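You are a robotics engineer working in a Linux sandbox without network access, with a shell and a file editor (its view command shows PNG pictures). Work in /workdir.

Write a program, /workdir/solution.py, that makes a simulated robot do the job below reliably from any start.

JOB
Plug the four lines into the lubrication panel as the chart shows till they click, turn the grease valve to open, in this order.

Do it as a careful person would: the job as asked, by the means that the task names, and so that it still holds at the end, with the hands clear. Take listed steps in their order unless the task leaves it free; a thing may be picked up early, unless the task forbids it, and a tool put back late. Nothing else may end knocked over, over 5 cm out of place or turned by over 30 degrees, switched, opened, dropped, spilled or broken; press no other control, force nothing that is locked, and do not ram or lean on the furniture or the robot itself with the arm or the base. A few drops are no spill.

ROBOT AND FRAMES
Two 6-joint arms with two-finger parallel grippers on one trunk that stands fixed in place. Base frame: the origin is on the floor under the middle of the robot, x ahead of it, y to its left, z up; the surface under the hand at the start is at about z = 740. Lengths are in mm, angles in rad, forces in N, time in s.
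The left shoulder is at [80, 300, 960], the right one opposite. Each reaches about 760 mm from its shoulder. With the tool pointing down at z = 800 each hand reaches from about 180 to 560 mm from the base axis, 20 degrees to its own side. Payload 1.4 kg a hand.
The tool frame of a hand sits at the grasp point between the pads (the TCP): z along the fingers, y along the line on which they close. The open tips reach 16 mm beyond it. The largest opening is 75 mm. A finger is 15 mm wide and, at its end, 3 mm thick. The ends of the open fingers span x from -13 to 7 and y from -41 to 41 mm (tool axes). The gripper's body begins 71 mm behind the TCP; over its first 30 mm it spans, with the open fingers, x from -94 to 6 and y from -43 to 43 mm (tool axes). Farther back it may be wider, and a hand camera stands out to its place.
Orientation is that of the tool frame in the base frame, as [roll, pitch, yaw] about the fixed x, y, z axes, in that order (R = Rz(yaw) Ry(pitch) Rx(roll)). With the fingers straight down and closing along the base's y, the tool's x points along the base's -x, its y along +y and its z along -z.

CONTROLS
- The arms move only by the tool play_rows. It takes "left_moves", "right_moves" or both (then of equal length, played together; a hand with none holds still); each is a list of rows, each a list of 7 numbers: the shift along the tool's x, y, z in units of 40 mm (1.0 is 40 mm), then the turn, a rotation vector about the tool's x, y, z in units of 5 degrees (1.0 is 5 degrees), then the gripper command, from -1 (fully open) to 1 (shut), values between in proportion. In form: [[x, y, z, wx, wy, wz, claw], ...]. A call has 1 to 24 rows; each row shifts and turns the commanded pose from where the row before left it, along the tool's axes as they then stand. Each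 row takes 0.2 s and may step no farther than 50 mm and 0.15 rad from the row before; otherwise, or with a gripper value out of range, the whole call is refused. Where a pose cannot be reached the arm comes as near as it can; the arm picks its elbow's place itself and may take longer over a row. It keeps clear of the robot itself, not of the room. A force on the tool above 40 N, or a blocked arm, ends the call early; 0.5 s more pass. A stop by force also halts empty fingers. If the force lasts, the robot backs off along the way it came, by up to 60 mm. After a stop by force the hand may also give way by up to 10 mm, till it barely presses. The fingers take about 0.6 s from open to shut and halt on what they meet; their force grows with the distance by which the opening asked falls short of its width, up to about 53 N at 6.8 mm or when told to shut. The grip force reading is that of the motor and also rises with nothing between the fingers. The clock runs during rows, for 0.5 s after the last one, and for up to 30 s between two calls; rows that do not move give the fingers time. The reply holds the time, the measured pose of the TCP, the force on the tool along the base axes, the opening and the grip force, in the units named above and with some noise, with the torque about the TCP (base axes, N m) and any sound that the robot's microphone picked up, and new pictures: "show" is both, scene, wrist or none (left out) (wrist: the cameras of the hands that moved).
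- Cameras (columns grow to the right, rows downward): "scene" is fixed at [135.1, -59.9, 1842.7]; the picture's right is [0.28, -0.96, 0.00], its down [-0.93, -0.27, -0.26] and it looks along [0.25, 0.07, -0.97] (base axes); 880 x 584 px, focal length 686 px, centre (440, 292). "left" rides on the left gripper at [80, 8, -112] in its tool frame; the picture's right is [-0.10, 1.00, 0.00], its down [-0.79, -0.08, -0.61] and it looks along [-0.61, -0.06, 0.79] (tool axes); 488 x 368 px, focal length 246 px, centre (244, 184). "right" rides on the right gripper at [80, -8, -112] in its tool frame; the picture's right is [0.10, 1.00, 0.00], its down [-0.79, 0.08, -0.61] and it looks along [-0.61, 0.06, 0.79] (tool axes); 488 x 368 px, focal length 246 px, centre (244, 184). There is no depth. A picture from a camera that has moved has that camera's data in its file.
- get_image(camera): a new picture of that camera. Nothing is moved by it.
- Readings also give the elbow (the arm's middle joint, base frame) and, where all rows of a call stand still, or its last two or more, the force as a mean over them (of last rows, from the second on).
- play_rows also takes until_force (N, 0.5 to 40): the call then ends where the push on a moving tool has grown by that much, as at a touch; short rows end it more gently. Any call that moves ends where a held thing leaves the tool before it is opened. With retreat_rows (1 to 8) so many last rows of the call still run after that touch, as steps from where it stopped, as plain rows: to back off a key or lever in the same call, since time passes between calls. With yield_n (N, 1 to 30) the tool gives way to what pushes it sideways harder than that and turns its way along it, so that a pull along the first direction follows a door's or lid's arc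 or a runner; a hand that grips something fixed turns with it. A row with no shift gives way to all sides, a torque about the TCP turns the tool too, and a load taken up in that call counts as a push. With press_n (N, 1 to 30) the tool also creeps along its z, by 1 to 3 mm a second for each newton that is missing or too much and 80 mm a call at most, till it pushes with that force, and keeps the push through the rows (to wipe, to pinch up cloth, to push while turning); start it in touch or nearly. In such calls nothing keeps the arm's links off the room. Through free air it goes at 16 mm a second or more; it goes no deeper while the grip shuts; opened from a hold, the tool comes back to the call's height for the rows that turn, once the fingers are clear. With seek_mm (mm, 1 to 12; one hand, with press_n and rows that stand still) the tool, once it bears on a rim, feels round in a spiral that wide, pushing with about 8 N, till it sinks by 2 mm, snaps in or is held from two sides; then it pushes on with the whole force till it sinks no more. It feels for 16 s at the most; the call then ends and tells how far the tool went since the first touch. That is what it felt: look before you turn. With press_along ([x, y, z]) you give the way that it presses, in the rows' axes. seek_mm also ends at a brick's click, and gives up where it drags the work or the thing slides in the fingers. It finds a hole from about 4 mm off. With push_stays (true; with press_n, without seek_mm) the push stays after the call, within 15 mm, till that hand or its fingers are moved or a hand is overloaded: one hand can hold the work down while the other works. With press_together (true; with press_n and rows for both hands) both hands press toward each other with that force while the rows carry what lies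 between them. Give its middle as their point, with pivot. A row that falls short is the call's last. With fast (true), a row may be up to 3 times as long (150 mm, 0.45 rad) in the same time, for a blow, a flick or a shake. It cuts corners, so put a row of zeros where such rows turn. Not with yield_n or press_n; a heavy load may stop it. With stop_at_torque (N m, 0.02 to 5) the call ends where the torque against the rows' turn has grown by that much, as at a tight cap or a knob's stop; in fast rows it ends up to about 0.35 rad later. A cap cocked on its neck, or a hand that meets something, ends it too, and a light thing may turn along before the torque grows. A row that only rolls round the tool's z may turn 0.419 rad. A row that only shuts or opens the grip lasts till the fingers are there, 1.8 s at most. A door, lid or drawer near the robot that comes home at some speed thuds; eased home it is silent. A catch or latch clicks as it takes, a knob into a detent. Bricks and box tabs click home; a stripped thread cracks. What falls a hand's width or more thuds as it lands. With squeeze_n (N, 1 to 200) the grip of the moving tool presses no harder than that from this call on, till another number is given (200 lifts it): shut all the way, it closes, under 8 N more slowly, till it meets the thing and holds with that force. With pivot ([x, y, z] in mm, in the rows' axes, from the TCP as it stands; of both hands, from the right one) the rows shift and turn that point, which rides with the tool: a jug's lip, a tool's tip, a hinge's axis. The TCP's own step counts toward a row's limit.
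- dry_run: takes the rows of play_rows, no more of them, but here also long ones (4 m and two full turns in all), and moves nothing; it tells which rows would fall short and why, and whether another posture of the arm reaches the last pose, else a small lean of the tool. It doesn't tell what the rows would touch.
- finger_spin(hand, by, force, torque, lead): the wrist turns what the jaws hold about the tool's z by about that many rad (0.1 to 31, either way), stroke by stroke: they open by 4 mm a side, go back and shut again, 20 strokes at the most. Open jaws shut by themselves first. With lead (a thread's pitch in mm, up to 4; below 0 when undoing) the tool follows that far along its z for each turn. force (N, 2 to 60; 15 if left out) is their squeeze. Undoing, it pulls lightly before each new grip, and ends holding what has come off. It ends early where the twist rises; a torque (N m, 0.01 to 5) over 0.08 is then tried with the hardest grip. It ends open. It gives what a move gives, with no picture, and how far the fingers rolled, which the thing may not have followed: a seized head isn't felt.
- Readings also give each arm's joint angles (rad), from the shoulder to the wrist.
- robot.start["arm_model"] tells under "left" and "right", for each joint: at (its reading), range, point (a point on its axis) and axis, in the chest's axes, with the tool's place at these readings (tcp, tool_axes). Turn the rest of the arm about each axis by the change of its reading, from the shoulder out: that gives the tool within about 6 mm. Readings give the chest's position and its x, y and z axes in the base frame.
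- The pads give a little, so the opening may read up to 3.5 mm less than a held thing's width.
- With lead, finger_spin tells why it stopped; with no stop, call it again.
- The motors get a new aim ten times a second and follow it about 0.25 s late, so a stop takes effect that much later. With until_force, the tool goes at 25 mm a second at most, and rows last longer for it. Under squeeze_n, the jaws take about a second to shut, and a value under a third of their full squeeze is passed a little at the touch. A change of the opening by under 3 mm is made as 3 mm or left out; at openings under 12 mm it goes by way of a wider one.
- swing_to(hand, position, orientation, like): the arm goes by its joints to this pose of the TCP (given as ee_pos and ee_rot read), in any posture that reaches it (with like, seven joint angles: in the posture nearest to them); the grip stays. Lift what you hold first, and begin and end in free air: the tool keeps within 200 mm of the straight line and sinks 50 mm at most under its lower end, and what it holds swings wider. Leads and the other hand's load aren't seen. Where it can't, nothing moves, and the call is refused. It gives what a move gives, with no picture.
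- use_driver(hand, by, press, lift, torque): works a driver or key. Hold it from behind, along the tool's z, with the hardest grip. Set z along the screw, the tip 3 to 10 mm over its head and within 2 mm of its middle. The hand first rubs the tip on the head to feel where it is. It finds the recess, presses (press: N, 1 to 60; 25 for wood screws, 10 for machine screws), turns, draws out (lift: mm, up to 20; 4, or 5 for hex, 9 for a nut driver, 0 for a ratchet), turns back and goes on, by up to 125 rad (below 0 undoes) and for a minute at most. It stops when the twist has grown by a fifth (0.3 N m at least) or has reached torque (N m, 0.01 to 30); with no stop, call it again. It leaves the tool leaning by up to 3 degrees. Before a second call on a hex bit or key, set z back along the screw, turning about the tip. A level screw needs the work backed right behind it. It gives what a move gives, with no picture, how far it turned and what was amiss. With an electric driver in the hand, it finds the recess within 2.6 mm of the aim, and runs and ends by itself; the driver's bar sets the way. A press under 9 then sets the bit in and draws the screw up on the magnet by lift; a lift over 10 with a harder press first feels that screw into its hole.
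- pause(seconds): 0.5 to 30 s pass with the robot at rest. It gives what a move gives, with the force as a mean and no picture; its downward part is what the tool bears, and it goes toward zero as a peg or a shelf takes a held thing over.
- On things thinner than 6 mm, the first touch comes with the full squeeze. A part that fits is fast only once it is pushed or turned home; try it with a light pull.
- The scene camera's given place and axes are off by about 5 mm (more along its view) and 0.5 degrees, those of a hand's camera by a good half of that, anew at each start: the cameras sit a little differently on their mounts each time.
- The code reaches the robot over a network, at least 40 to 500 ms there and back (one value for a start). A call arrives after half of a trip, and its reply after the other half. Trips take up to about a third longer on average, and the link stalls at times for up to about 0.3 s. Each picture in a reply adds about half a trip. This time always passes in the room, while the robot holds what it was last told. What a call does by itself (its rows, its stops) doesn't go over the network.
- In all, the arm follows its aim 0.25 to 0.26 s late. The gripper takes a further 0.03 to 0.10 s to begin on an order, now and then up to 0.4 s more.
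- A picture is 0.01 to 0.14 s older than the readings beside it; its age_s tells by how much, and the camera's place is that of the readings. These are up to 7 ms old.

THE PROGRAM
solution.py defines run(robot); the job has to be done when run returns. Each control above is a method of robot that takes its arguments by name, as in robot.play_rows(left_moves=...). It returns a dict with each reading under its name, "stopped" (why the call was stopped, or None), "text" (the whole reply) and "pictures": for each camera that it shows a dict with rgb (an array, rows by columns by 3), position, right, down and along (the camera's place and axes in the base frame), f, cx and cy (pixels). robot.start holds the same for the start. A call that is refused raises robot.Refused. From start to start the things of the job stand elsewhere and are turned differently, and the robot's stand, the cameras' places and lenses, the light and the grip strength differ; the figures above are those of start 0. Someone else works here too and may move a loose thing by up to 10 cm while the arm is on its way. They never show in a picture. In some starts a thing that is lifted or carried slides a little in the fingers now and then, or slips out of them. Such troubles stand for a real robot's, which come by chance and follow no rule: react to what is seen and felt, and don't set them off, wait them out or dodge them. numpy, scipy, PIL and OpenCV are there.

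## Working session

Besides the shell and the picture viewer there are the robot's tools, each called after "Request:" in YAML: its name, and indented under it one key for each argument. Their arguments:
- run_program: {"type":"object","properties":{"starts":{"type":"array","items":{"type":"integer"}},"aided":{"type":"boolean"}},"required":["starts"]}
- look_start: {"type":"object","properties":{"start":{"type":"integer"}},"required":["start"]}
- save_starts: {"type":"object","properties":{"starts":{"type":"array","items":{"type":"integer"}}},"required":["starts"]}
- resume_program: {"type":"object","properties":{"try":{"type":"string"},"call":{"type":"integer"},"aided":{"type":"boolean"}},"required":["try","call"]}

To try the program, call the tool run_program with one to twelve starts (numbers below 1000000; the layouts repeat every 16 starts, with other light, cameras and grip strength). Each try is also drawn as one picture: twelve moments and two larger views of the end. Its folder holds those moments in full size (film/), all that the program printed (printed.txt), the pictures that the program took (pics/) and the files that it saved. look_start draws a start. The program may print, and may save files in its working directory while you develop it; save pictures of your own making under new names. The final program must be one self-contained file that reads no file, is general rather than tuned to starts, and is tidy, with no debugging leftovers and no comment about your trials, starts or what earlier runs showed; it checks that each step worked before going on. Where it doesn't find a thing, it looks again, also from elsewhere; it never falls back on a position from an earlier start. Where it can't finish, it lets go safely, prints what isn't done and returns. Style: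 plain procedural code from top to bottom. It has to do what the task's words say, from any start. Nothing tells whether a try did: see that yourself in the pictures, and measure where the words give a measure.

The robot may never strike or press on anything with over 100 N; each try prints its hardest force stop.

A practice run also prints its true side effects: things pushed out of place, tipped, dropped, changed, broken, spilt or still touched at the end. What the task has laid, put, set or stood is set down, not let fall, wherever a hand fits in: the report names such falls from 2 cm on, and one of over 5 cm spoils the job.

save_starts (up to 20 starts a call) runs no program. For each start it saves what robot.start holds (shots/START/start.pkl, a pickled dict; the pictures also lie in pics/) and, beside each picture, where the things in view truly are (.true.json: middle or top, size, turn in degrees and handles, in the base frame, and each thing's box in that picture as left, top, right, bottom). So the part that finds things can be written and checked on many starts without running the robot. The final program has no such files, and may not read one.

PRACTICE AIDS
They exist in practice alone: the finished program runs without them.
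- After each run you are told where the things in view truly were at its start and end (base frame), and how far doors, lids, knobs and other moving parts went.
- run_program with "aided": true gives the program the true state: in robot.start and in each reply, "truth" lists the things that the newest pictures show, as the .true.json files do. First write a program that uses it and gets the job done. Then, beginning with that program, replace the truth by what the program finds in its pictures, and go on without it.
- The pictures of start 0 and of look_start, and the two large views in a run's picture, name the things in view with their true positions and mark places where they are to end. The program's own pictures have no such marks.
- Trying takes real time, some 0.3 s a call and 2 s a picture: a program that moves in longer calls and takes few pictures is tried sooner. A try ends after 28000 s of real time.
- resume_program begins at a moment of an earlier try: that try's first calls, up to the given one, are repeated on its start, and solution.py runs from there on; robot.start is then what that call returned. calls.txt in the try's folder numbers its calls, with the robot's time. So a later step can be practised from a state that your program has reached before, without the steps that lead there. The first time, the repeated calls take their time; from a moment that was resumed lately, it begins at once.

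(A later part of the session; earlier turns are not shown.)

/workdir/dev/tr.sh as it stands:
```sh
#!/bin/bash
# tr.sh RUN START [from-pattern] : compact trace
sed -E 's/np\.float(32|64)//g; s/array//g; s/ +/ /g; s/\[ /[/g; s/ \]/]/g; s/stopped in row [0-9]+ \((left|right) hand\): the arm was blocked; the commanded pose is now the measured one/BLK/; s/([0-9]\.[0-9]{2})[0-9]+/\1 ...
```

```bash
cd /workdir && cat dev/p3_plug.py dev/p4_hand.py
```

```text
# ---------------------------------------------------------------- the plugs

def colour_maps(view):
    """How surely each pixel has each line's colour; brass counts as yellow. The grey hand sets the white."""
    if 'colours' not in view:
        rgb = view['rgb'].astype(np.float32) + 4
        logs = np.log(rgb / rgb[310:, 150:340].mean((0, 1)))
        u, v = logs[..., 0] - logs[..., 1], logs[..., 2] - logs[..., 1]
        measures = dict(red=(u + 0.6 * v - 0.17) / 0.25, blue=(v - u - 0.22) / 0.3,
                        green=np.minimum(-u - 0.1, -v - 0.15) / 0.17,
                        yellow=np.minimum(-v - 1.6 * u - 0.12, 2 * u + 0.45) / 0.2)
        measures['yellow'] *= cv2.dilate(measures['green'], np.ones((5, 5))) < 0.7
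        palest = logs.min(2)
        glint = np.clip((palest - cv2.morphologyEx(palest, cv2.MORPH_OPEN, np.ones((13, 13)))) / 0.2 - 0.5, 0, 1)
        glint *= np.clip((rgb.max(2) - 200) / 30, 0, 1)
        view['colours'] = {'brass': np.maximum(np.clip(measures['yellow'], 0, 1), glint)}
        for name, measure in measures.items():
            peak = np.clip(cv2.dilate(cv2.blur(measure, (3, 3)), np.ones((5, 5))), 1.3, 2.5)
            plain = np.clip(2.5 * measure / peak - 0.5, 0, 1)
            view['colours'][name] = np.maximum(plain, glint * cv2.dilate(cv2.blur(plain, (2, 2)), np.ones((7, 7))))
        channels = cv2.GaussianBlur(np.dstack([logs.mean(2), 1.5 * u, 1.5 * v]), (0, 0), 0.7)
        dx, dy = (cv2.Sobel(channels, cv2.CV_32F, *order) / 8 for order in ((1, 0), (0, 1)))
        xx, yy, xy = (dx * dx).sum(2), (dy * dy).sum(2), (dx * dy).sum(2)
        strongest = cv2.GaussianBlur(cv2.dilate(xx + yy, np.ones((5, 5))), (0, 0), 1)
        view['edges'] = np.dstack([xx - yy, 2 * xy]) / (strongest + 0.003)[..., None]
    return view['colours']


def lying(heading):
    """The axes of a level plug: toward its tip, across it, and up."""
    return turn(np.radians(heading) * UP)


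def plug_outline(view, centre, axes, roll):
    """Points on the plug's visible edges, in its own axes, with their weights and their directions in the picture."""
    def rings(profile, count=20, first=0.0):
        angles = np.radians(first + np.arange(count) * 360 / count)
        return np.array([[along, r * np.cos(a), r * np.sin(a)] for along, r in profile for a in angles])

    def pixels(points):
        return project(view, centre + points @ axes.T).astype(np.float32)

    parts = [rings([(-45, 3), (-26, 3)]), rings(BOOT), rings(NUT, 6, roll), rings(PIN)]
    hulls = [part[cv2.convexHull(pixels(part), returnPoints=False)[:, 0]] for part in parts]
    eye, nut, nut_edges = (view['eye'] - centre) @ axes, parts[2], set()
    for k in range(6):
        facet = [k, (k + 1) % 6, (k + 1) % 6 + 6, k + 6]
        middle = nut[facet].mean(0)
        if (eye - middle)[1:] @ middle[1:] > 0:
            nut_edges |= {tuple(sorted(pair)) for pair in zip(facet, np.roll(facet, 1))}
    segments = [(1, a, b) for a, b in zip(hulls[1], np.roll(hulls[1], 1, 0))]
    segments += [(2, nut[i], nut[j]) for i, j in sorted(nut_edges)]
    segments += [(3, a, b) for a, b in zip(hulls[3], np.roll(hulls[3], 1, 0))]
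    points, weights, directions = [], [], []
    for part, a, b in segments:
        run = pixels(b) - pixels(a)
        length, angle = np.linalg.norm(run), np.arctan2(run[1], run[0])
        count = int(length / 1.5) + 1
        nearer = [pixels(hull) for hull in (hulls[:part] if eye[0] < 0 else hulls[part + 1:])]
        for point in a + (np.arange(count)[:, None] + 0.5) / count * (b - a):
            if all(cv2.pointPolygonTest(hull, pixels(point).tolist(), True) < -0.5 for hull in nearer):
                points.append(point)
                weights.append(length / count * (1, 0.7, 2)[part - 1])
                directions.append([-np.cos(2 * angle), -np.sin(2 * angle)])
    return np.array(points), np.array(weights), np.array(directions)


def fit_plug(view, centre, axes, spread, roll=0.0, half_width=9.0):
    """Moves the plug's outline onto the picture's edges: its middle, its axes and how well they match.

    spread is how far it may be off along, across and up, and in pitch and heading.
    """
    colour_maps(view)
    points, weights, directions = plug_outline(view, centre, axes, roll)
    weights = weights * (np.abs(points[:, 1]) < half_width)
    spread, random = np.array(spread, float), np.random.default_rng(0)

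    def turns(guesses):
        return Rotation.from_rotvec(np.c_[0 * guesses[:, 0], np.radians(guesses[:, 3:] * spread[3:])]).as_matrix()

    best = np.zeros((12, 5))
    for scatter in (1.0, 0.5, 0.35, 0.25, 0.18, 0.12, 0.08, 0.05):
        guesses = np.r_[best, np.repeat(best, 60, 0) + scatter * random.normal(size=(720, 5))]
        moved = (guesses * spread)[:, None, :3] + points @ turns(guesses).transpose(0, 2, 1)
        aligned = (sample(view['edges'], project(view, centre + moved @ axes.T)) * directions).sum(2)
        match = np.maximum(aligned, -0.1) @ weights / weights.sum()
        order = np.argsort(0.006 * (guesses ** 2).sum(1) - match)[:12]
        best = guesses[order]
    best = best.mean(0, keepdims=True)
    return centre + axes @ (best[0] * spread)[:3], axes @ turns(best)[0], match[order].mean()


def hand_shape(opening):
    """Points on the fingers, the gripper's body and the camera, in the tool's axes."""
    half = opening / 2
    levels = [(16, -8, 7, half + 3), (-8, -30, 6, half + 6), (-35, -55, 6, half + 14), (-60, -80, 6, half + 22),
              (-71, -94, 6, 45), (-101, -94, 6, 45), (-92, 60, 100, 28), (-132, 60, 100, 28)]
    return np.array([[[x, side * width, z] for x in (front, (front + back) / 2, back) for side in (-1, 0, 1)]
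                     for z, front, back, width in levels], float)


def shows(view, points):
    """Which of the points lie in the picture and not behind the hand."""
    if 'clear' not in view:
        view['clear'] = np.ones(view['rgb'].shape[:2], np.float32)
        position, rot = view['tool']
        shape = hand_shape(view['width'])[:6]
        for side in (-1, 1):
            finger = shape[:, shape[0, :, 1] * side >= 0].copy()
            finger[:4, :, 1] = side * np.maximum(np.abs(finger[:4, :, 1]), view['width'] / 2)
            for slab in zip(finger, finger[1:]):
                pixels = project(view, position + np.concatenate(slab) @ rot.T).clip(-2000, 2000).astype(np.int32)
                cv2.fillConvexPoly(view['clear'], cv2.convexHull(pixels), 0)
        view['clear'] = cv2.erode(view['clear'], np.ones((9, 9)))
    return sample(view['clear'], project(view, points)) > 0.9


def coloured(views, colours, points):
    """How surely the views show any of the colours at these points."""
    total, weights = 0.0, 1e-9
    for view in views:
        weight = shows(view, points) * (200 / np.linalg.norm(points - view['eye'], axis=-1)) ** 6
        shown = np.max([sample(colour_maps(view)[colour], project(view, points)) for colour in colours], 0)
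        total, weights = total + weight * shown, weights + weight
    return total / weights


def patches(spots, headings, alongs, acrosses):
    """For each spot, points that lie so far along its heading and so far across it."""
    along = level(np.asarray(headings)).T[:, None]
    a, b = (part.reshape(-1, 1) for part in np.meshgrid(alongs, acrosses))
    return np.asarray(spots)[:, None] + a * along + b * np.cross(UP, along)


def spot_plugs(view, colour, spots):
    """Where among these spots a plug of the colour seems to lie: (likeness, middle, heading), the best first."""
    maps = colour_maps(view)
    rim = np.array([3.5 * level(heading) for heading in range(0, 360, 60)])
    spots = spots[sample(maps[colour], project(view, spots[:, None] + rim)).mean(1) > 0.6]
    if len(spots) == 0:
        return []
    headings = np.arange(0, 360, 10)
    along = np.array([level(heading) for heading in headings])
    across = np.cross(along, (spots - view['eye'])[:, None])
    across /= np.linalg.norm(across, axis=2, keepdims=True)
    middles = spots[:, None] + 18 * along
    rays = spots - view['eye']
    overhang = 7 * np.maximum(rays @ along.T / np.abs(rays[:, 2:]), 0)[..., None]

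    def strips(name, alongs, acrosses, past=0.0):
        return np.array([np.mean([sample(maps[name], project(view, middles + (a + past) * along + b * across))
                                  for a in alongs], 0) for b in acrosses])

    boot, nut = strips(colour, (-20, -17.5, -15), (-4, -1.5, 1.5, 4)), strips('brass', (-6, 0, 6), (-5.5, -2, 2, 5.5))
    hose = strips(colour, (-31, -36, -41, -46), (-3, 0, 3)).max(0)
    beside = strips(colour, (-38, -33), (-7, 7)).min(0) + strips(colour, (-21, -15), (-10.5, 10.5)).mean(0)
    if colour == 'yellow':
        wrong = strips(colour, (19, 22, 25), (-9, -6, -3, 0, 3, 6, 9), overhang).max(0)
        wrong += 2.5 * sum(strips(other, range(-38, 5, 7), (-3, 3)).mean(0) for other in set(LINES) - {colour})
        wrong += 0.25 * (1 - nut.min(0))
    else:
        wrong = strips(colour, (-3, 1, 5), (-5, -2, 2, 5)).mean(0)
    likeness = (0.5 * (boot.mean(0) + boot.min(0)) + 0.25 * (nut.mean(0) + nut.min(0)) + 0.6 * hose
                - 0.5 * beside - 0.6 * wrong - 0.5)
    likeness *= shows(view, middles + 6 * along) & shows(view, middles + 30 * along)
    found = []
    while len(found) < 4 and likeness.max() > 0.7:
        i, j = np.unravel_index(likeness.argmax(), likeness.shape)
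        found.append((likeness[i, j], middles[i, j], headings[j]))
        likeness[np.linalg.norm(spots - spots[i], axis=1) < 25] = 0
    return found


def find_plugs(view, colour, spots):
    """The plugs of a colour that lie at any of these spots: (sureness, middle, heading)."""
    plugs = []
    for likeness, centre, heading in spot_plugs(view, colour, spots[in_picture(view, spots)]):
        centre, axes, match = fit_plug(view, centre - 2 * level(heading), lying(heading), (3, 2, 0.01, 0.01, 6))
        if likeness + match > 1.3:
            plugs.append((likeness + match, centre, heading_of(axes[:, 0])))
    return plugs


# ---------------------------------------------------------------- handling a plug

def hand_is_clear(cell, position, rot, opening):
    points = (position + hand_shape(opening).reshape(-1, 3) @ rot.T - cell['origin'])[:, None]
    return not ((points > OBSTACLES[:, 0]) & (points < OBSTACLES[:, 1])).all(2).any()


def table_pose(cell, spot, heading, tilt=GRIP_TILT, roll=0.0):
    """The hand's pose with its fingertips on the table at a spot."""
    rot = facing(heading, tilt, roll)
    tips = hand_shape(10)[0] @ rot.T
    return np.r_[spot[:2] - tips.mean(0)[:2], cell['table'] - tips[:, 2].min()], rot


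def grip_pose(cell, centre, heading, skew=0.0):
    """Where the hand grips the rear half of a lying plug's nut."""
    return table_pose(cell, centre - 7 * level(heading), heading + skew)


def find_grip(cell, arm, centre, heading):
    """By how much the hand has to stand askew to grip a plug for plugging it in; None where it can't."""
    for skew in (0, -12, 12, -24, 24):
        position, rot = grip_pose(cell, centre, heading, skew)
        if (hand_is_clear(cell, position, rot, GRIP_OPENING + abs(skew) / 4) and reaches(arm, position, rot)
                and reaches(arm, position + 50 * UP, rot, 0.04)):
            return skew
    return None


def steer(arm, position, rot):
    """One step to a pose close by, reckoned from where the hand truly is."""
    now, axes = true_pose(arm)
    return nudge(arm, position - now, turn_of(rot @ axes.T))


def touch_down(arm, position, rot):
    """Lowers the hand till it rests on something, and tells how far above the pose that is."""
    for above in (20, 10, 4):
        steer(arm, position + above * UP, rot)
    heights = [true_pose(arm)[0][2] - position[2]]
    for _ in range(8):
        nudge(arm, (position - true_pose(arm)[0]) * [0.7, 0.7, 0] - 3 * UP)
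        heights.append(true_pose(arm)[0][2] - position[2])
        steps = 1 if heights[-1] < 2.5 else 2
        if len(heights) > steps + 1 and heights[-1 - steps] - heights[-1] < 0.6 * steps:
            break
    return heights[-1]


def rise(arm, height):
    position, rot = true_pose(arm)
    return move(arm, (position + height * UP, rot), step=20)


def holds_plug(arm):
    return 11.3 < arm['width'] < 15.8


def sight_held_plug(arm, view, spread):
    """Brings the plug's place in the hand up to date, and tells how well it matches the picture."""
    (position, rot), (centre, axes) = view['tool'], arm['held']
    centre, axes, match = fit_plug(view, position + rot @ centre, rot @ axes, (*spread, 0.01, 0.01),
                                   30 if arm['width'] < 13.4 else 0, half_width=6.5)
    arm['held'] = (rot.T @ (centre - position), rot.T @ axes)
    return match


def look_closely(cell, arm, colour, centre, heading):
    """Hovers over a plug till it lies where the hand expects it, with room for the fingers: the grip's pose, or None."""
    steady = False
    for attempt in range(4):
        skew = find_grip(cell, arm, centre, heading)
        if skew is None:
            return None
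        position, rot = grip_pose(cell, centre, heading, skew)
        arm['opening'] = GRIP_OPENING + abs(skew) / 4
        if steady:
            return position, rot
        if attempt:
            move(arm, (position + 45 * UP, rot))
        else:
            travel(cell, arm, position + 45 * UP, rot)
        view = look(arm)
        grid = np.mgrid[-60:61:2.0, -60:61:2.0, 0:1].reshape(3, -1).T
        seen = find_plugs(view, colour, np.r_[centre[:2], cell['table'] + 7] + grid)
        if not seen:
            return None
        _, new_centre, new_heading = max(seen, key=lambda plug: plug[0] - np.linalg.norm(plug[1] - centre) / 100)
        steady = np.linalg.norm(new_centre - centre) < 15 and abs(wrap(new_heading - heading)) < 15
        beside = patches([new_centre - 3 * UP], [new_heading], (-16, -11, -6, -1), (-17, -14.5, -12, 12, 14.5, 17))
        trace('close', float(_), (new_centre - centre)[:2], wrap(new_heading - heading), skew, 'crowd', coloured([view], LINES, beside).mean())
        if steady and coloured([view], LINES, beside).mean() > 0.12:
            return None
        centre, heading = new_centre, new_heading
    return None


def pick(cell, arm, colour, centre, heading):
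    """Grips a lying plug so that it can be pushed home, and lifts it."""
    for _ in range(2):
        pose = look_closely(cell, arm, colour, centre, heading)
        if pose is None:
            return False
        above = touch_down(arm, *pose)
        trace('touch', above)
        if above < 10:
            opening = arm['opening']
            set_opening(arm, 0, 5, squeeze_n=FULL_SQUEEZE)
            trace('width', arm['width'])
            if holds_plug(arm):
                square = facing(0, GRIP_TILT).T
                arm['held'] = (square @ [GRIP_BEHIND, 0, -10.5], square)
                rise(arm, 25)
                match = sight_held_plug(arm, look(arm), (3, 1.5, 1.2))
                trace('held', square.T @ arm['held'][0], match)
                if holds_plug(arm) and match > 0.12 and (square.T @ arm['held'][0])[2] > -14.5:
                    return True
                touch_down(arm, *pose)
            set_opening(arm, opening)
        rise(arm, 45)
    return False


def plugging_pose(arm, hole, roll, held):
    """The hand's pose with the held plug level and its tip at the hole."""
    centre, axes = held
    rot = turn(np.radians(roll) * AHEAD) @ facing(0, GRIP_TILT)
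    rot = turn(np.cross(rot @ axes[:, 0], AHEAD)) @ rot
    return hole - rot @ (centre + 26 * axes[:, 0]), rot


def plugging_roll(cell, arm, socket):
    """How far the hand has to lean toward its shoulder to serve a socket."""
    square = facing(0, GRIP_TILT).T
    hole = cell['origin'] + [0, SOCKET_Y[socket], 0]
    for roll in -arm['side'] * np.array([0, 12, 22, 32]):
        position, rot = plugging_pose(arm, hole, roll, (square @ [GRIP_BEHIND, 0, -10.5], square))
        if reaches(arm, position + 25 * AHEAD, rot) and reaches(arm, position + [-40, 0, 50], rot):
            break
    return roll


def commanded_joints(arm):
    """The joint angles that the commanded pose stands for."""
    q = arm['q']
    for _ in range(20):
        tcp, rot, axes, points = forward(arm, q)
        miss = np.r_[arm['aim'][0] - tcp, turn_of(arm['aim'][1] @ rot.T)]
        q = q + 0.7 * np.linalg.solve(np.r_[np.cross(axes, tcp - points).T, axes.T], miss)
    return q


def push(arm, rot, advance, force):
    """Presses along the plug and lets off again; tells how far the hand has gone for good.

    The joints are soft, so each is aimed as far past its place as its share of the force bends it.
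    """
    start = true_pose(arm)[0]
    slack = commanded_joints(arm) - arm['q']
    tcp, axes_now, axes, points = forward(arm, arm['q'])
    give = np.cross(axes, tcp + axes_now @ arm['held'][0] - points) @ AHEAD / 1000 * (1 / STIFFNESS + SAG_PER_NM)
    steps = max(3, int(np.ceil(abs(force) / 5)))
    shares = np.arange(1, steps + 1) / steps
    ramp = [(min(1.0, 1.3 * share), share) for share in shares] + [(1.0, 1.0)]
    ramp += [(0.5, share) for share in shares[::-1] - 1 / steps]
    aims = [forward(arm, solve_arm(arm, start + way * advance, rot, arm['q'])[0] + slack + give * force * share)[:2]
            for way, share in ramp]
    play(arm, aims)
    return (true_pose(arm)[0] - start) @ AHEAD


def line_up(cell, arm, socket, roll):
    """Stands the plug before its socket and sights both: the hole's place and the line of sight to it, or None."""
    hole = cell['origin'] + [0, SOCKET_Y[socket], 0]
    for attempt in range(4):
        position, rot = plugging_pose(arm, hole, roll, arm['held'])
        if attempt == 0:
            move(arm, (position + [-38, 0, 3], rot), step=15)
        for before in (32, 26):
            steer(arm, position - before * AHEAD, rot)
        if not holds_plug(arm):
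            return None
        view = look(arm)
        match = sight_held_plug(arm, view, (2, 1, 0.8))
        rings = sight_sockets(view, cell['origin'], 7, [socket])
        trace('line', facing(0, 25) @ arm['held'][0], match, len(rings), arm['width'])
        if rings:
            ray = view['axes'] @ np.r_[(rings[0][1] - view['centre']) / view['f'], 1]
            ray /= ray[0]
            hole = view['eye'] + (hole[0] - view['eye'][0]) * ray
            new_position, new_rot = plugging_pose(arm, hole, roll, arm['held'])
            if np.linalg.norm((new_position - position)[1:]) < 4 and np.linalg.norm(turn_of(new_rot @ rot.T)) < 0.08:
                return hole, ray
    return None


def push_home(arm, position, rot):
    """Pushes a plug that has entered its socket till it clicks, rocking it in case it sits aslant in the fingers."""
    for force, pitch in ((22, 0), (26, 7), (28, 0), (28, -5), (28, 13)):
        lean = turn([0, -np.radians(pitch), 0])
        nut = rot @ arm['held'][0]
        advance = position + nut - lean @ nut - true_pose(arm)[0]
        push(arm, lean @ rot, np.r_[max(15 + advance[0], 3), 0, 0.7 * advance[2] * bool(pitch)], force)
        trace('push', force, pitch, true_pose(arm)[0] - position, arm['clicked'])
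        if arm['clicked'] or not holds_plug(arm):
            break
    if arm['clicked']:
        return push(arm, rot, -4 * AHEAD, -8) > -6
    push(arm, rot, -15 * AHEAD, -18)
    trace('tug', true_pose(arm)[0] - position)
    return holds_plug(arm) and (true_pose(arm)[0] - position) @ AHEAD > 10


def insert(cell, arm, socket):
    """Brings the held plug into its socket and pushes it home."""
    roll, entries, arm['clicked'] = plugging_roll(cell, arm, socket), 0, False
    for across, up in ((0, 0), (0, 1.5), (0, -1.5), (1.5, 0), (-1.5, 0), (0, 3.5)):
        sighted = line_up(cell, arm, socket, roll)
        if sighted is None:
            break
        hole, ray = sighted
        position, rot = plugging_pose(arm, hole + [0, across, up], roll, arm['held'])
        for before in (16, 10, 6.5, 4.5, 3, 1.5):
            steer(arm, position - before * AHEAD - min(before, 4.5) * (ray - AHEAD), rot)
        look(arm, 'mouth')
        push(arm, rot, position + 2 * ray + 3 * AHEAD - true_pose(arm)[0], 8)
        trace('entry', true_pose(arm)[0] - position)
        if (true_pose(arm)[0] - position) @ AHEAD > 3:
            if push_home(arm, position, rot):
                return True
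            entries += 1
        move(arm, (np.r_[position[0] - 20, true_pose(arm)[0][1:]], rot), step=8)
        if entries > 1:
            break
    return False


def let_go(arm):
    """Opens the fingers where they are and lifts the hand off."""
    move(arm, true_pose(arm))
    set_opening(arm, GRIP_OPENING)
    position, rot = true_pose(arm)
    move(arm, (position - 8 * AHEAD + 50 * rot @ facing(0, GRIP_TILT).T @ UP, rot), step=20)


def carry(cell, arm, socket):
    """Carries the held plug over the other hoses to the front of a socket."""
    position, rot = true_pose(arm)
    goal, goal_rot = plugging_pose(arm, cell['origin'] + [-40, SOCKET_Y[socket], 45], plugging_roll(cell, arm, socket),
                                   arm['held'])
    poses = []
    if position[2] < goal[2]:
        poses.append((np.array([min(position[0], goal[0]), position[1], goal[2]]), rot))
    move(arm, *poses, (goal, goal_rot), step=22)
    return holds_plug(arm)


def hoist(cell, arm, spot, socket):
    """Draws the line up and out from under the others, and lays it down again from the spot toward the socket."""
    position, rot = true_pose(arm)
    heading = heading_of(np.cross(rot[:, 1], UP))
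    origin, inward = cell['origin'], -arm['side']
    out = position + 130 * level(heading)
    out = np.array([np.clip(out[0], 350, origin[0] - 60), np.clip(out[1], origin[1] - 470, origin[1] + 470), 0])
    outward = heading_of(out - arm['points'][0])
    run = origin + [-90, SOCKET_Y[socket], 0] - spot
    top = (spot + 25 * AHEAD, 585, heading_of(spot - arm['points'][0]), 90)
    for point, height, heading, tilt in ((out, 170, outward + 0.8 * wrap(heading - outward), 35),
                                         (out, 350, outward + 0.3 * wrap(heading - outward), 60), top, top, top,
                                         (spot + 0.12 * run, 490, 15 * inward, 80),
                                         (spot + 0.45 * run, 380, 40 * inward, 60),
                                         (spot + 0.8 * run, 240, 50 * inward, 40),
                                         (spot + 0.95 * run, 130, 45 * inward, 30)):
        ok = move(arm, (np.r_[point[:2], cell['table'] + height], facing(heading, tilt)), step=22)
        if not ok: trace('hoist', height, true_pose(arm)[0] - np.r_[point[:2], cell['table'] + height], arm['width'], arm['force'], extra(arm['reply']))
        if not holds_plug(arm):
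            return False
    return True


def lay_down(cell, arm, position, rot, lift):
    """Carries what the hand holds to a pose on the table, and lets go of it there."""
    start, start_rot = true_pose(arm)
    height = max(start[2], position[2] + lift)
    move(arm, (np.r_[start[:2], height], start_rot), (np.r_[position[:2], height], rot), (position + 25 * UP, rot),
         step=20)
    touch_down(arm, position, rot)
    set_opening(arm, arm['width'] + 12)
    rise(arm, 45)
```

```bash
cd /workdir && cat dev/p5_job.py dev/p6_valve.py dev/p7_run.py
```

```text
# ---------------------------------------------------------------- the lines on the table

def survey(cell, arm, attempt):
    """Looks over the arm's side of the table, from other places at each attempt."""
    origin, side = cell['origin'], arm['side']
    for other in cell['arms']:
        if other is not arm:
            park(cell, other)
    grid = origin + np.mgrid[-260:120:2.5, -300:560:2.5, 0:1].reshape(3, -1).T * [1, side, 0] - (SOCKET_HEIGHT - 7) * UP
    cell['grid'] = grid[(grid[:, 0] < origin[0] - 4) | (np.abs(grid[:, 1] - origin[1]) > 285)]
    cell['views'] = []
    arm['opening'] = 0
    for out in ((110, 330), (20, 200, 380), (-80, 90, 270))[attempt % 3]:
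        y = side * max(side * origin[1] + out, -20)
        travel(cell, arm, np.array([max(origin[0] - 140, 290), y, cell['table'] + 135]), facing(0, -12))
        cell['views'].append(look(arm))


def seated_ends(cell, colour):
    return [socket for socket in LINES[colour] if socket in cell['seated']]


def loose_plug(cell, arm, colour):
    """The line's loose plug that lies farthest out on the arm's side, as (middle, heading); None if none shows."""
    seen, plugs = [], []
    for view in cell['views']:
        seen += find_plugs(view, colour, cell['grid'][np.linalg.norm(cell['grid'] - view['eye'], axis=1) < 420])
    for sureness, centre, heading in sorted(seen, key=lambda plug: -plug[0]):
        on_table = centre[0] < cell['origin'][0] + 2 or abs(centre[1] - cell['origin'][1]) > 280
        if on_table and all(np.linalg.norm(centre - other) > 45 for other, _ in plugs) and (not plugs or sureness > 1.6):
            plugs.append((centre, heading))
            trace('seen', colour, float(sureness), (centre - cell['origin'])[:2], heading)
    return max(plugs[:2 - len(seated_ends(cell, colour))], key=lambda plug: arm['side'] * plug[0][1], default=None)


def landing_spot(cell, arm, colour):
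    """Where on the arm's side the line's other end will lie clearest of the other lines."""
    places = np.array(list(itertools.product(range(-160, -69, 10), range(350, 431, 20), [4 - SOCKET_HEIGHT])))
    spots = cell['origin'] + places * [1, arm['side'], 1]
    around = patches(spots, np.zeros(len(spots)), range(-39, 40, 3), range(-50, 51, 10))
    costs = 1500 * coloured(cell['views'], set(LINES) - {colour}, around).mean(1)
    best = np.argmin(costs + np.abs(places[:, 0] + 105) / 2 + np.abs(places[:, 1] - 390) / 3)
    trace('land', places[best, :2], float(costs[best]))
    return spots[best]


def resting_pose(cell, arm, colour, near, behind, flip=0, tilt=GRIP_TILT):
    """The hand's pose that lays a plug, held from so far behind, where it can be gripped well; None if there is none."""
    origin, side = cell['origin'], arm['side']
    if seated_ends(cell, colour):
        places = np.array(list(itertools.product(range(-160, -69, 15), range(260, 381, 30), (45, 70, 90))), float)
        costs = np.abs(places[:, 2] - 70) / 3 + np.abs(places[:, 1] - 350) / 5
    else:
        places = np.array(list(itertools.product(range(-175, -54, 15), range(330, 451, 30), (65, 85, 100))), float)
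        costs = np.abs(places[:, 2] - 85) / 2 + np.maximum(side * (near[1] - origin[1]) - places[:, 1], 0) / 2
    centres = origin + places * [1, side, 0] - (SOCKET_HEIGHT - 4) * UP
    headings = side * places[:, 2]
    around = patches(centres, headings, range(-50, 31, 8), range(-24, 25, 3))
    costs += 500 * coloured(cell['views'], set(LINES) - {colour}, around).mean(1)
    costs += np.linalg.norm(centres - near, axis=1) / 8
    for k in np.argsort(costs)[:40]:
        position, rot = table_pose(cell, centres[k] - behind * level(headings[k]), headings[k] + flip, tilt)
        if (position[0] > origin[0] - 225 and hand_is_clear(cell, position, rot, GRIP_OPENING)
                and reaches(arm, position, rot) and find_grip(cell, arm, centres[k], headings[k]) == 0):
            trace('rest', places[k])
            return position, rot
    return None


def hose_runs(views, colour, spots):
    """Where among these spots the line's hose runs with room for the fingers: (likeness, spot, heading)."""
    spots = spots[coloured(views, [colour], spots[:, None])[:, 0] > 0.7]
    if len(spots) == 0:
        return []
    headings = np.arange(0, 180, 6.0)
    all_spots, all_headings = np.repeat(spots, len(headings), 0), np.tile(headings, len(spots))
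    core = coloured(views, [colour], patches(all_spots, all_headings, (-20, -12, -4, 4, 12, 20), (-1.5, 1.5))).mean(1)
    beside = coloured(views, LINES, patches(all_spots, all_headings, (-7, 0, 7), (-11, -8.5, -6, 6, 8.5, 11))).mean(1)
    likeness, runs = core - 2 * beside, []
    while likeness.max() > 0.65:
        k = likeness.argmax()
        runs.append((likeness[k], all_spots[k], all_headings[k]))
        likeness[np.linalg.norm(all_spots - all_spots[k], axis=1) < 8] = 0
    return runs


def hose_lean(cell, arm, spot, heading):
    """The tilt and roll with which the hand gets its fingers round a hose; None where it can't."""
    for roll, tilt in itertools.product((0, -12, 12, -20, 20, -28, 28), (5, 15, 25)):
        position, rot = table_pose(cell, spot, heading, tilt, roll)
        if (hand_is_clear(cell, position, rot, 0) and hand_is_clear(cell, position + 9 * UP, rot, HOSE_OPENING)
                and reaches(arm, position, rot) and reaches(arm, position + 50 * UP, rot, 0.04)):
            return tilt, roll
    return None


def grip_hose(cell, arm, colour, spot, heading):
    """Takes a closer look at a run of hose, and grips it gently."""
    arm['opening'] = HOSE_OPENING
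    position, rot = table_pose(cell, spot, heading, *hose_lean(cell, arm, spot, heading))
    travel(cell, arm, position - 45 * rot[:, 2], rot)
    runs = hose_runs([look(arm)], colour, patches([spot], [heading], (-5, 0, 5), np.arange(-14, 14, 0.5))[0])
    trace('runs', len(runs))
    if not runs:
        return False
    _, spot, seen_heading = max(runs, key=lambda run: run[0] - np.linalg.norm(run[1] - spot) / 50)
    heading += wrap(2 * (seen_heading - heading)) / 2
    lean = hose_lean(cell, arm, spot, heading)
    if lean is None:
        return False
    position, rot = table_pose(cell, spot, heading, *lean)
    move(arm, (position - 30 * rot[:, 2], rot))
    above = touch_down(arm, position, rot)
    set_opening(arm, 0, 6, squeeze_n=HOSE_SQUEEZE)
    trace('hose', lean, above, arm['width'])
    if 2.5 < arm['width'] < 9:
        return True
    set_opening(arm, HOSE_OPENING)
    rise(arm, 45)
    return False


def shift_line(cell, arm, colour, plug):
    """Takes the line by its hose, near the plug if that shows, and lays that end where it can be gripped."""
    origin, side = cell['origin'], arm['side']
    near = origin + [-120, side * 450, -SOCKET_HEIGHT] if plug is None else plug[0]
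    choices = []
    for likeness, spot, heading in hose_runs(cell['views'], colour, cell['grid'] - 3 * UP):
        distance = np.linalg.norm(near - spot)
        if distance > 34 and all(np.linalg.norm(origin + [0, SOCKET_Y[socket], 0] - spot) > 150
                                 for socket in seated_ends(cell, colour)):
            heading += 180 * (level(heading) @ (near - spot) < 0)
            cost = distance + 60 * (1 - likeness) + 100 * sum(np.linalg.norm(spot - tried) < 20 for tried in cell['tried'])
            choices += [(cost + flip / 4, spot, heading, flip) for flip in (0, 180)]
    for _, spot, heading, flip in sorted(choices, key=lambda choice: choice[0])[:60]:
        lean = hose_lean(cell, arm, spot, heading + flip)
        behind = min(np.linalg.norm(near - spot), 160)
        rest = lean and resting_pose(cell, arm, colour, spot + behind * level(heading), behind, flip, lean[0])
        if rest:
            trace('shift', colour, (spot - origin)[:2], heading, flip, lean, behind)
            cell['tried'].append(spot)
            if not grip_hose(cell, arm, colour, spot, heading + flip):
                return False
            rise(arm, 15)
            lay_down(cell, arm, *rest, behind + 10)
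            return True
    return False


# ---------------------------------------------------------------- the valve

def valve_angle(cell, arm):
    """Looks at the valve: how far its red lever stands from shut, or None where it isn't seen."""
    pivot, angles = cell['origin'] + VALVE_PIVOT + 4 * UP, np.arange(-10, 101)
    along = np.array([level(angle - 90) for angle in angles])[:, None]
    radii = np.arange(25, 66, 4)[:, None]
    arm['opening'] = 0
    for offset in ((-10, -10, 85), (-25, 0, 110), (0, -30, 70)):
        travel(cell, arm, pivot + offset, facing(heading_of(pivot - arm['points'][0]), 40))
        view = look(arm)
        left, middle, right = (np.mean([sample(colour_maps(view)['red'],
                                               project(view, pivot + radii * along + b * np.cross(UP, along))).mean(1)
                                        for b in strip], 0) for strip in ((-16, -13), (-8, -4, 0, 4, 8), (13, 16)))
        likeness = middle - 0.5 * (left + right)
        trace('valve', angles[likeness.argmax()], float(likeness.max()))
        if likeness.max() > 0.5:
            return angles[likeness > likeness.max() - 0.05].mean()
    return None


def lever_pose(cell, arm, angle):
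    """The hand's pose with its shut fingertips against the lever at this angle, as upright as the arm allows."""
    along, onward = level(angle - 90), level(angle)
    touch = cell['origin'] + VALVE_PIVOT + 55 * along - LEVER_HALF_WIDTH * onward - 8 * UP
    for tilt in range(25, 51, 5):
        rot = facing(heading_of(touch - arm['points'][0]), tilt)
        tips = hand_shape(0)[0] @ rot.T
        position = touch - tips.mean(0) - ((tips - tips.mean(0)) @ onward).max() * onward
        if reaches(arm, position, rot):
            return position, rot, tilt
    return position, rot, 90


def open_valve(cell):
    """Pushes the lever round by a quarter turn, and looks whether it stands open."""
    arm = min(cell['arms'], key=lambda arm: sum(lever_pose(cell, arm, angle)[2] for angle in (0, 45, 90)))
    angle = valve_angle(cell, arm)
    for beyond in (4, 8, 12):
        if angle is None or angle > 86:
            break
        position, rot, _ = lever_pose(cell, arm, angle - 9)
        travel(cell, arm, position + 35 * UP, rot)
        for above in (18, 6, 0):
            steer(arm, position + above * UP, rot)
        for angle in np.r_[np.arange(angle - 2, 90, 7), 90 + beyond, 90 + beyond]:
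            position, rot, _ = lever_pose(cell, arm, angle)
            reply = steer(arm, position, rot)
            trace('lever', float(angle), _, true_pose(arm)[0] - position, arm['aim'][0] - arm['read'][0], arm['force'], extra(reply))
        position, rot = true_pose(arm)
        move(arm, (position - 8 * level(90), rot), (position - 8 * level(90) + 50 * UP, rot), step=15)
        angle = valve_angle(cell, arm)
    park(cell, arm)
    return angle is not None and angle > 86


# ---------------------------------------------------------------- the job

def arm_for(cell, colour):
    """The arm on the side of the line's bearing."""
    return cell['arms'][0 if SOCKET_Y[LINES[colour][1]] > 0 else 1]


def clear_the_way(cell, colour):
    """Draws a line's plug out beyond the loop that is about to be laid on its side."""
    arm = arm_for(cell, colour)
    for attempt in range(4):
        survey(cell, arm, attempt)
        plug = loose_plug(cell, arm, colour)
        if plug and find_grip(cell, arm, *plug) is not None and arm['side'] * (plug[0][1] - cell['origin'][1]) > 235:
            return
        if plug or attempt:
            shift_line(cell, arm, colour, plug)


def plug_in(cell, colour, socket):
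    """Finds a loose plug of the line and pushes it home in the socket."""
    arm, missed, awkward = arm_for(cell, colour), 0, []
    for attempt in range(9):
        survey(cell, arm, missed)
        plug = loose_plug(cell, arm, colour)
        if plug is None:
            missed += 1
            if missed > 1:
                shift_line(cell, arm, colour, None)
        elif find_grip(cell, arm, *plug) is None or any(np.linalg.norm(plug[0] - spot) < 15 for spot in awkward):
            missed += not shift_line(cell, arm, colour, plug)
            awkward = []
        elif not pick(cell, arm, colour, *plug):
            awkward.append(plug[0])
        elif ((seated_ends(cell, colour) or hoist(cell, arm, landing_spot(cell, arm, colour), socket))
              and carry(cell, arm, socket) and insert(cell, arm, socket)):
            let_go(arm)
            cell['seated'].add(socket)
            return True
        elif holds_plug(arm):
            rest = resting_pose(cell, arm, colour, plug[0], 7) or grip_pose(cell, *plug)
            lay_down(cell, arm, *rest, 90)
    return False


def check_plugs(cell):
    """Looks at the plugged sockets, and strikes off those in which the line's plug doesn't show."""
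    for arm in cell['arms']:
        unseen = {socket: colour for colour in LINES for socket in seated_ends(cell, colour)
                  if arm_for(cell, colour) is arm}
        for attempt in range(3):
            if unseen:
                survey(cell, arm, attempt)
            for (socket, colour), view in itertools.product(list(unseen.items()), cell['views']):
                boot = patches([cell['origin'] + [0, SOCKET_Y[socket], 0]], [0.0], (-27, -31, -35), (-2, 0, 2))
                if coloured([view], [colour], boot).mean() > 0.6:
                    unseen.pop(socket, None)
            trace('unseen', unseen)
        cell['seated'] -= set(unseen)
        park(cell, arm)


def plug_lines(cell):
    """Plugs the short loops first and the long ones round them, and goes over what is missing once more."""
    order = sorted(LINES, key=lambda colour: abs(SOCKET_Y[LINES[colour][1]]))
    for _ in range(2):
        for n, colour in enumerate(order):
            for later in order[n + 1:]:
                if arm_for(cell, later) is arm_for(cell, colour) and not seated_ends(cell, colour) + seated_ends(cell, later):
                    trace('== clear', later)
                    clear_the_way(cell, later)
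            for socket in LINES[colour]:
                trace('== plug', colour, socket, arm_for(cell, colour)['reply']['t'])
                if socket not in cell['seated'] and not plug_in(cell, colour, socket):
                    break
        check_plugs(cell)
        if len(cell['seated']) == len(SOCKET_Y):
            return True
    return False
```

```bash
cd /workdir && dev/tr.sh 018 1; echo ======; dev/tr.sh 018 5
```

```text
== clear yellow #14; 
seen yellow 2.02 [-65.92 293.25] 92.38 #16; 
== plug red 2 56.00 #16; 
seen red 1.97 [-21.62 155.62] 86.01; rest [-160. 330. 85.]; shift red [-22.5 115.] 78.00 0 (15, -12) 40.74; runs 2; hose (5, -12) -1.27 5.00 #19; 
seen red 2.07 [-164.62 334.33] 91.46 #21; 
seen red 1.98 [-29.21 -152.07] -72.02; close 1.86 [1.38 0.91] 0.36 0 crowd 0.00; touch -1.55; width 14.60; held [15.48 -0.03 -10.58] 0.27; land [-110. 390.] 1.81 #23; 
line [15.59 -0.49 -10.78] 0.35 1 14.60; entry [9.07 -1.33 -2.04]; push 22 0 [16.67 -1.62 -0.73] True #25; 
== plug red 1 153.70 #25; 
seen red 2.11 [-165.94 344.72] 40.52; close 1.65 [6.02 4.39] -0.46 0 crowd 0.00; touch -1.35; width 14.60; held [15.58 -0.38 -9.41] 0.26 #29; 
line [15.04 -0.43 -9.38] 0.25 1 14.60; entry [11.04 -1.85 1.96]; push 22 0 [13. -2.4 2.38] False; push 26 7 [16.48 0.53 -0.83] False; push 28 0 [17.21 -0.63 0.18] False; push 28 -5 [18.38 -0.48 0.5] False; push 28 13 [13.47 2.06 -3.21] False; tug [8.64 2.06 -8.38] #31; 
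line [13.43 -0.27 -10.19] 0.25 1 14.60; entry [2.18 -0.44 0.67] #33; 
line [13.89 -0.29 -9.29] 0.26 1 14.60; entry [11.37 -0.83 2.82]; push 22 0 [13.83 -1.14 3.42] False; push 26 7 [17.7 1.41 0.11] False; push 28 0 [19.14 -0.44 1.29] False; push 28 -5 [20.01 -0.29 1.9] False; push 28 13 [14.88 1.34 -1.01] False; tug [15.48 0.18 2.17] #35; 
== clear blue #35; 
seen blue 2.13 [-117.25 -181.15] -88.39; rest [-115. 330. 85.]; shift blue [-117.5 -142.5] 276.00 180 (5, 0) 38.76; runs 2; hose (5, 0) 5.56 5.00 #38; 
seen blue 2.09 [-116.56 -338.52] -85.80 #41; 
== plug green 5 297.40 #41; 
seen green 2.15 [-206.25 -185.43] -89.80; rest [-175. 330. 85.]; shift green [-207.5 -150.] 270.00 180 (5, 0) 35.58; runs 1; hose (5, 0) 7.73 4.80 #44; 
seen green 2.10 [-178.01 -334.47] -85.99; close 2.10 [2.97 -3.84] -0.49 0 crowd 0.00; touch 7.34; width 14.60; held [7.69 0.31 -13.75] 0.56; land [-110. 410.] 0.00 #48; 
line [9.08 0.27 -14.02] 0.33 1 14.60; entry [8.34 0.98 -1.49]; push 22 0 [16.26 0.62 -0.09] True #50; 
== plug green 6 393.10 #50; 
seen green 1.98 [-113.95 -394.83] -36.14; close 1.98 [3.2 0.08] -0.31 0 crowd 0.00; touch 5.51; width 14.60; held [10.5 0.6 -13.6] 0.44 #54; 
line [12.08 0.6 -13.94] 0.35 1 14.60; entry [10.15 1.26 -0.49]; push 22 0 [14.72 2.68 -0.03] True #56; 
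== plug blue 3 436.70 #56; 
seen blue 1.83 [-116.86 -335.77] -86.04; close 2.12 [1.86 -2.37] -1.69 0 crowd 0.00; touch 5.37; width 14.60; held [8.8 0.49 -12.71] 0.54; land [-110. 410.] 0.00 #60; 
line [9.87 -0.09 -13.15] 0.35 1 14.60; entry [6.03 0.71 0.02]; push 22 0 [11.77 1.13 0.28] True #62; 
== plug blue 7 500.20 #62; 
seen blue 1.96 [-129.69 -388.75] -76.93; close 2.13 [2.6 0.44] 0.20 0 crowd 0.00; touch 6.02; width 14.40; held [10.24 0.65 -12.59] 0.51 #66; 
line [11.88 0.25 -13.13] 0.47 1 14.40; entry [6.54 2.2 -0.71]; push 22 0 [14.5 0.62 0.22] True #68; 
== plug yellow 4 254.40 #68; 
seen yellow 1.98 [-66.45 293.66] 92.42; close 1.88 [2.66 0.02] -0.69 0 crowd 0.00; touch -1.76; width 14.60; held [15.86 -0.13 -10.67] 0.28; land [-110. 390.] 0.00 #72; 
line [14.91 -0.05 -11.07] 0.31 1 14.60; entry [7.83 -1.52 -1.39]; push 22 0 [13.71 -1.96 -0.56] True #74; 
== plug yellow 0 613.50 #74; 
seen yellow 2.06 [-122.05 392.37] 73.47; close 1.86 [1.1 1.42] 0.55 0 crowd 0.00; touch -1.44; width 14.60; held [14.21 -0.01 -10.13] 0.25 #78; 
line [13.61 0.21 -10.56] 0.32 1 14.60; entry [8.58 0.45 -1.35]; push 22 0 [17.29 0.09 -0.81] True; unseen {1: 'red'}; unseen {1: 'red'}; unseen {}; unseen {}; unseen {}; unseen {}; valve -5 0.74; valve 89 1.00 #92; 
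======

== clear yellow #14; 
seen yellow 1.97 [-132.69 334.32] 102.16 #16; 
== plug red 2 53.00 #16; 
seen red 1.94 [-12.13 162.42] 89.73; rest [-85. 330. 85.]; shift red [-12.5 40.] 96.00 180 (15, 28) 122.46; runs 2 #19; 
seen red 1.95 [-13.2 160.32] 89.03; rest [-85. 330. 85.]; shift red [-12.5 17.5] 96.00 180 (15, 28) 142.85; runs 2 #23; 
seen red 1.92 [-12.56 159.88] 88.45; rest [-85. 330. 85.]; shift red [-15. 60.] 90.00 180 (15, 12) 99.96; runs 2 #27; 
seen red 1.98 [-13.03 160.12] 90.19; rest [-55. 330. 85.]; shift red [-15. 65.] 84.00 180 (5, 20) 95.19; runs 2 #30; 
seen red 1.95 [-13.13 160.45] 88.78; rest [-85. 330. 85.]; shift red [-12.5 15.] 96.00 180 (15, 28) 145.49; runs 1 #34; 
seen red 1.92 [-11.98 160.62] 89.08; rest [-85. 330. 85.]; shift red [-12.5 17.5] 96.00 180 (15, 28) 143.15; runs 1 #38; 
seen red 1.98 [-12.72 160.47] 89.28; rest [-70. 330. 85.]; shift red [-15. 57.5] 90.00 180 (15, 12) 103.04; runs 2 #41; 
seen red 1.83 [-13.39 160.88] 89.17; rest [-85. 330. 85.]; shift red [-15. 45.] 90.00 180 (15, 12) 115.93; runs 2 #45; 
seen red 1.95 [-12.5 161.2] 88.97 #48; 
== clear blue #48; 
seen blue 2.11 [-118.42 -243.26] -101.96 #50; 
== plug green 5 190.60 #50; 
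seen green 1.97 [-61.69 -310.61] -78.36; close 2.02 [1.21 -0.34] 0.43 0 crowd 0.00; touch 0.33; width 14.40; held [14.15 0.67 -10.51] 0.45; land [-110. 390.] 0.00 #54; 
line [15.26 -0.01 -10.28] 0.37 1 14.40; entry [9.74 1.66 -0.89]; push 22 0 [16.13 0.58 0.66] True #56; 
== plug green 6 251.30 #56; 
seen green 2.08 [-125.33 -408.08] -45.55; close 2.01 [1.99 -1.49] 0.05 0 crowd 0.00; touch 0.74; width 14.40; held [13.88 0.39 -10.87] 0.41 #60; 
line [15.44 0.5 -10.56] 0.33 1 14.40; entry [9.97 0.07 -0.68]; push 22 0 [16.42 -0.1 -0.04] True #62; 
== plug blue 3 293.10 #62; 
seen blue 2.03 [-121.03 -242.98] -87.36; close 2.07 [0.41 -1.29] 0.12 0 crowd 0.00; touch 0.82; width 14.40; held [14.09 0.3 -10.57] 0.48; land [-110. 390.] 0.00 #66; 
line [14.69 0.28 -10.79] 0.37 1 14.40; entry [5.11 1.49 -0.79]; push 22 0 [15.99 1.79 -1.29] True #68; 
== plug blue 7 352.50 #68; 
seen blue 2.12 [-160.73 -318.95] -51.21; close 2.04 [1.76 -1.59] 0.78 0 crowd 0.00; touch 0.60; width 14.40; held [11.78 0.43 -10.84] 0.49 #72; 
line [13.16 0.21 -10.61] 0.40 1 14.40; entry [10.01 -0.37 -0.73]; push 22 0 [15.53 -1.33 -0.77] True #74; 
== plug yellow 4 184.70 #74; 
seen yellow 2.01 [-133.03 334.43] 102.67; close 2.06 [1.38 0.68] -0.63 -12 crowd 0.00; touch -0.45; width 14.40; held [12.74 0.07 -9.38] 0.41; land [-110. 390.] 0.00 #78; 
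line [12.32 -0.55 -9.67] 0.36 1 14.40; entry [7.52 -0.81 -0.97]; push 22 0 [14.54 0.08 -0.5] True #80; 
== plug yellow 0 458.60 #80; 
seen yellow 2.07 [-116.96 392.2] 75.00; close 2.04 [1.97 0.39] -0.20 0 crowd 0.00; touch -0.70; width 14.40; held [12.82 0. -9.75] 0.47 #84; 
line [12.99 -0.5 -9.87] 0.34 1 14.40; entry [8.69 -2. -0.29]; push 22 0 [15.03 -1.19 0.69] True; unseen {}; unseen {}; unseen {}; unseen {}; unseen {}; unseen {} #90; 
== plug red 2 509.80 #90; 
seen red 1.94 [-12.72 161.11] 90.20; rest [-55. 330. 85.]; shift red [-12.5 20.] 96.00 180 (15, 28) 141.14; runs 2 #93; 
seen red 1.87 [-13.14 159.95] 89.33 #96; 
seen red 1.94 [-12.13 161.13] 88.50; rest [-55. 330. 85.]; shift red [-12.5 12.5] 96.00 180 (15, 28) 148.67; runs 1 #100; 
seen red 1.93 [-12.4 160.5] 89.24; rest [-55. 330. 85.]; shift red [-15. 65.] 90.00 180 (15, 12) 95.58; runs 1 #103; 
seen red 1.86 [-13.14 160.14] 88.76; rest [-55. 330. 85.]; shift red [-12.5 15.] 96.00 180 (15, 28) 145.17; runs 1 #107; 
seen red 1.89 [-12.04 157.49] 89.02; rest [-55. 330. 85.]; shift red [-15. 37.5] 90.00 180 (15, 12) 120.06; runs 2 #111; 
seen red 1.94 [-12.98 161.09] 89.24; rest [-55. 330. 85.]; shift red [-15. 60.] 90.00 180 (15, 12) 101.15; runs 2 #114; 
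seen red 1.84 [-13.64 159.95] 89.23; rest [-55. 330. 85.]; shift red [-12.5 20.] 96.00 180 (15, 28) 139.99; runs 2 #118; 
seen red 1.86 [-10.76 160.8] 90.10 #121; 
== plug green 5 517.40 #121; 
== plug green 6 517.40 #121; 
== plug blue 3 517.40 #121; 
== plug blue 7 517.40 #121; 
== plug yellow 4 639.30 #121; 
== plug yellow 0 639.30; unseen {}; unseen {}; unseen {}; unseen {}; unseen {}; unseen {} #125; 
```

```bash
cd /workdir && cat dev/sh2.py dev/lib.py dev/t21.py; ls runs/018_start5 runs/018_start5/film | head -40
```

```text
# sh2.py RUN colour S:i,i,i S:i ... : pictures with one colour map beneath
exec(open('/workdir/dev/lib.py').read())
run,col=sys.argv[1:3]; a=[];b=[]
for spec in sys.argv[3:]:
    s,ii=spec.split(':'); L,M=pickle.load(open(f'/workdir/runs/{run}_start{s}/log.pkl','rb'))
    for i in map(int,ii.split(',')):
        v=L[i]; im=v['rgb'][:300,44:444].copy(); cv2.putText(im,f"{s}:{i} {v['tag']}",(3,14),0,.5,(255,255,255),1); a.append(im)
        if col!='-': b.append(np.dstack([(colour_maps(v)[col]*255).astype(np.uint8)]*3)[:300,44:444])
if col=='-': tiles(a,3)
else: tiles([x for k in range(0,len(a),3) for x in (a[k:k+3]+[a[0]*0]*3)[:3]+(b[k:k+3]+[a[0]*0]*3)[:3]],3)
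import types,time,sys
def trace(*a): pass
for f in ('p1_arm','p2_panel','p3_plug','p4_hand','p5_job','p6_valve','p7_run','data'): exec(open(f'/workdir/dev/{f}.py').read())
np.set_printoptions(suppress=True, linewidth=170, precision=2)
def tiles(ims,c,name='a'):
    ims=[np.ascontiguousarray(i) for i in ims]
    while len(ims)%c: ims.append(ims[0]*0)
    cv2.imwrite(f'/workdir/v/{name}.png',np.vstack([np.hstack(ims[i:i+c]) for i in range(0,len(ims),c)])[:,:,::-1])
def overlay(v,c,A,roll=0,size=(64,80),z=2,text=''):
    u=project(v,c); im=cv2.getRectSubPix(v['rgb'],size,tuple(map(float,u))); im=cv2.resize(im,None,fx=z,fy=z,interpolation=cv2.INTER_CUBIC)
    for p in (project(v,c+plug_outline(v,c,A,roll)[0]@A.T)-u)*z+np.array(size)*z/2-.5:
        x,y=np.round(p).astype(int)
        if 0<=x<im.shape[1] and 0<=y<im.shape[0]: im[y,x]=(255,0,255)
    cv2.putText(im,text,(2,12),0,.4,(255,255,255),1); return im
def fake_cell(s):
    st=pickle.load(open(f'/workdir/shots/{s}/start.pkl','rb')); rb=types.SimpleNamespace(start=st); L,E=rc(s)
    arms=[make_arm(rb,n) for n in('left','right')]
    for a,e in zip(arms,E['errors']): a['errors']=e; a['shift']=zero_shift(a,e)
    return dict(arms=arms,origin=E['origin'],table=E['table'],seated=set(),tried=[],views=[]),E
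# in-hand pitch: truth vs fit, for all pick views
exec(open('/workdir/dev/lib.py').read())
A0=facing(0,25).T
for d in sorted(glob.glob('/workdir/runs/%s_start*'%sys.argv[1])):
    L,M=pickle.load(open(d+'/log.pkl','rb')); out=[]
    for i,v in enumerate(L):
        if v['tag']!='pick': continue
        p,Q=v['tool']; c=p+Q@A0@[13,0,-11.5]
        T=[t for t in v['truth'] or [] if 'plug' in t['name']]
        if not T: continue
        t=min(T,key=lambda t:np.linalg.norm(t['centre']-c))
        if np.linalg.norm(t['centre']-c)>15: continue
        if not out and d.endswith('0'): print(t)
        c2,A,m=fit_plug(v,c,Q@A0,(3,1.5,1.2,8,.01),30 if v['width']<13.4 else 0,half_width=6.5)
        out.append('%d%s t%.0f h%.0f f%.0f'%(i,t['name'][0],t['tilt'],t['foot_top_z'][1]-t['foot_top_z'][0],np.degrees(turn_of(A0.T@Q.T@A))[1]))
    print(d[-2:],' | '.join(out))
runs/018_start5:
calls.txt
film
film.png
log.pkl
pics
printed.txt
solution.py
trace.txt

runs/018_start5/film:
00_0s.png
01_22s.png
02_63s.png
03_86s.png
04_110s.png
05_160s.png
06_201s.png
07_278s.png
08_344s.png
09_431s.png
10_599s.png
11_655s.png
```

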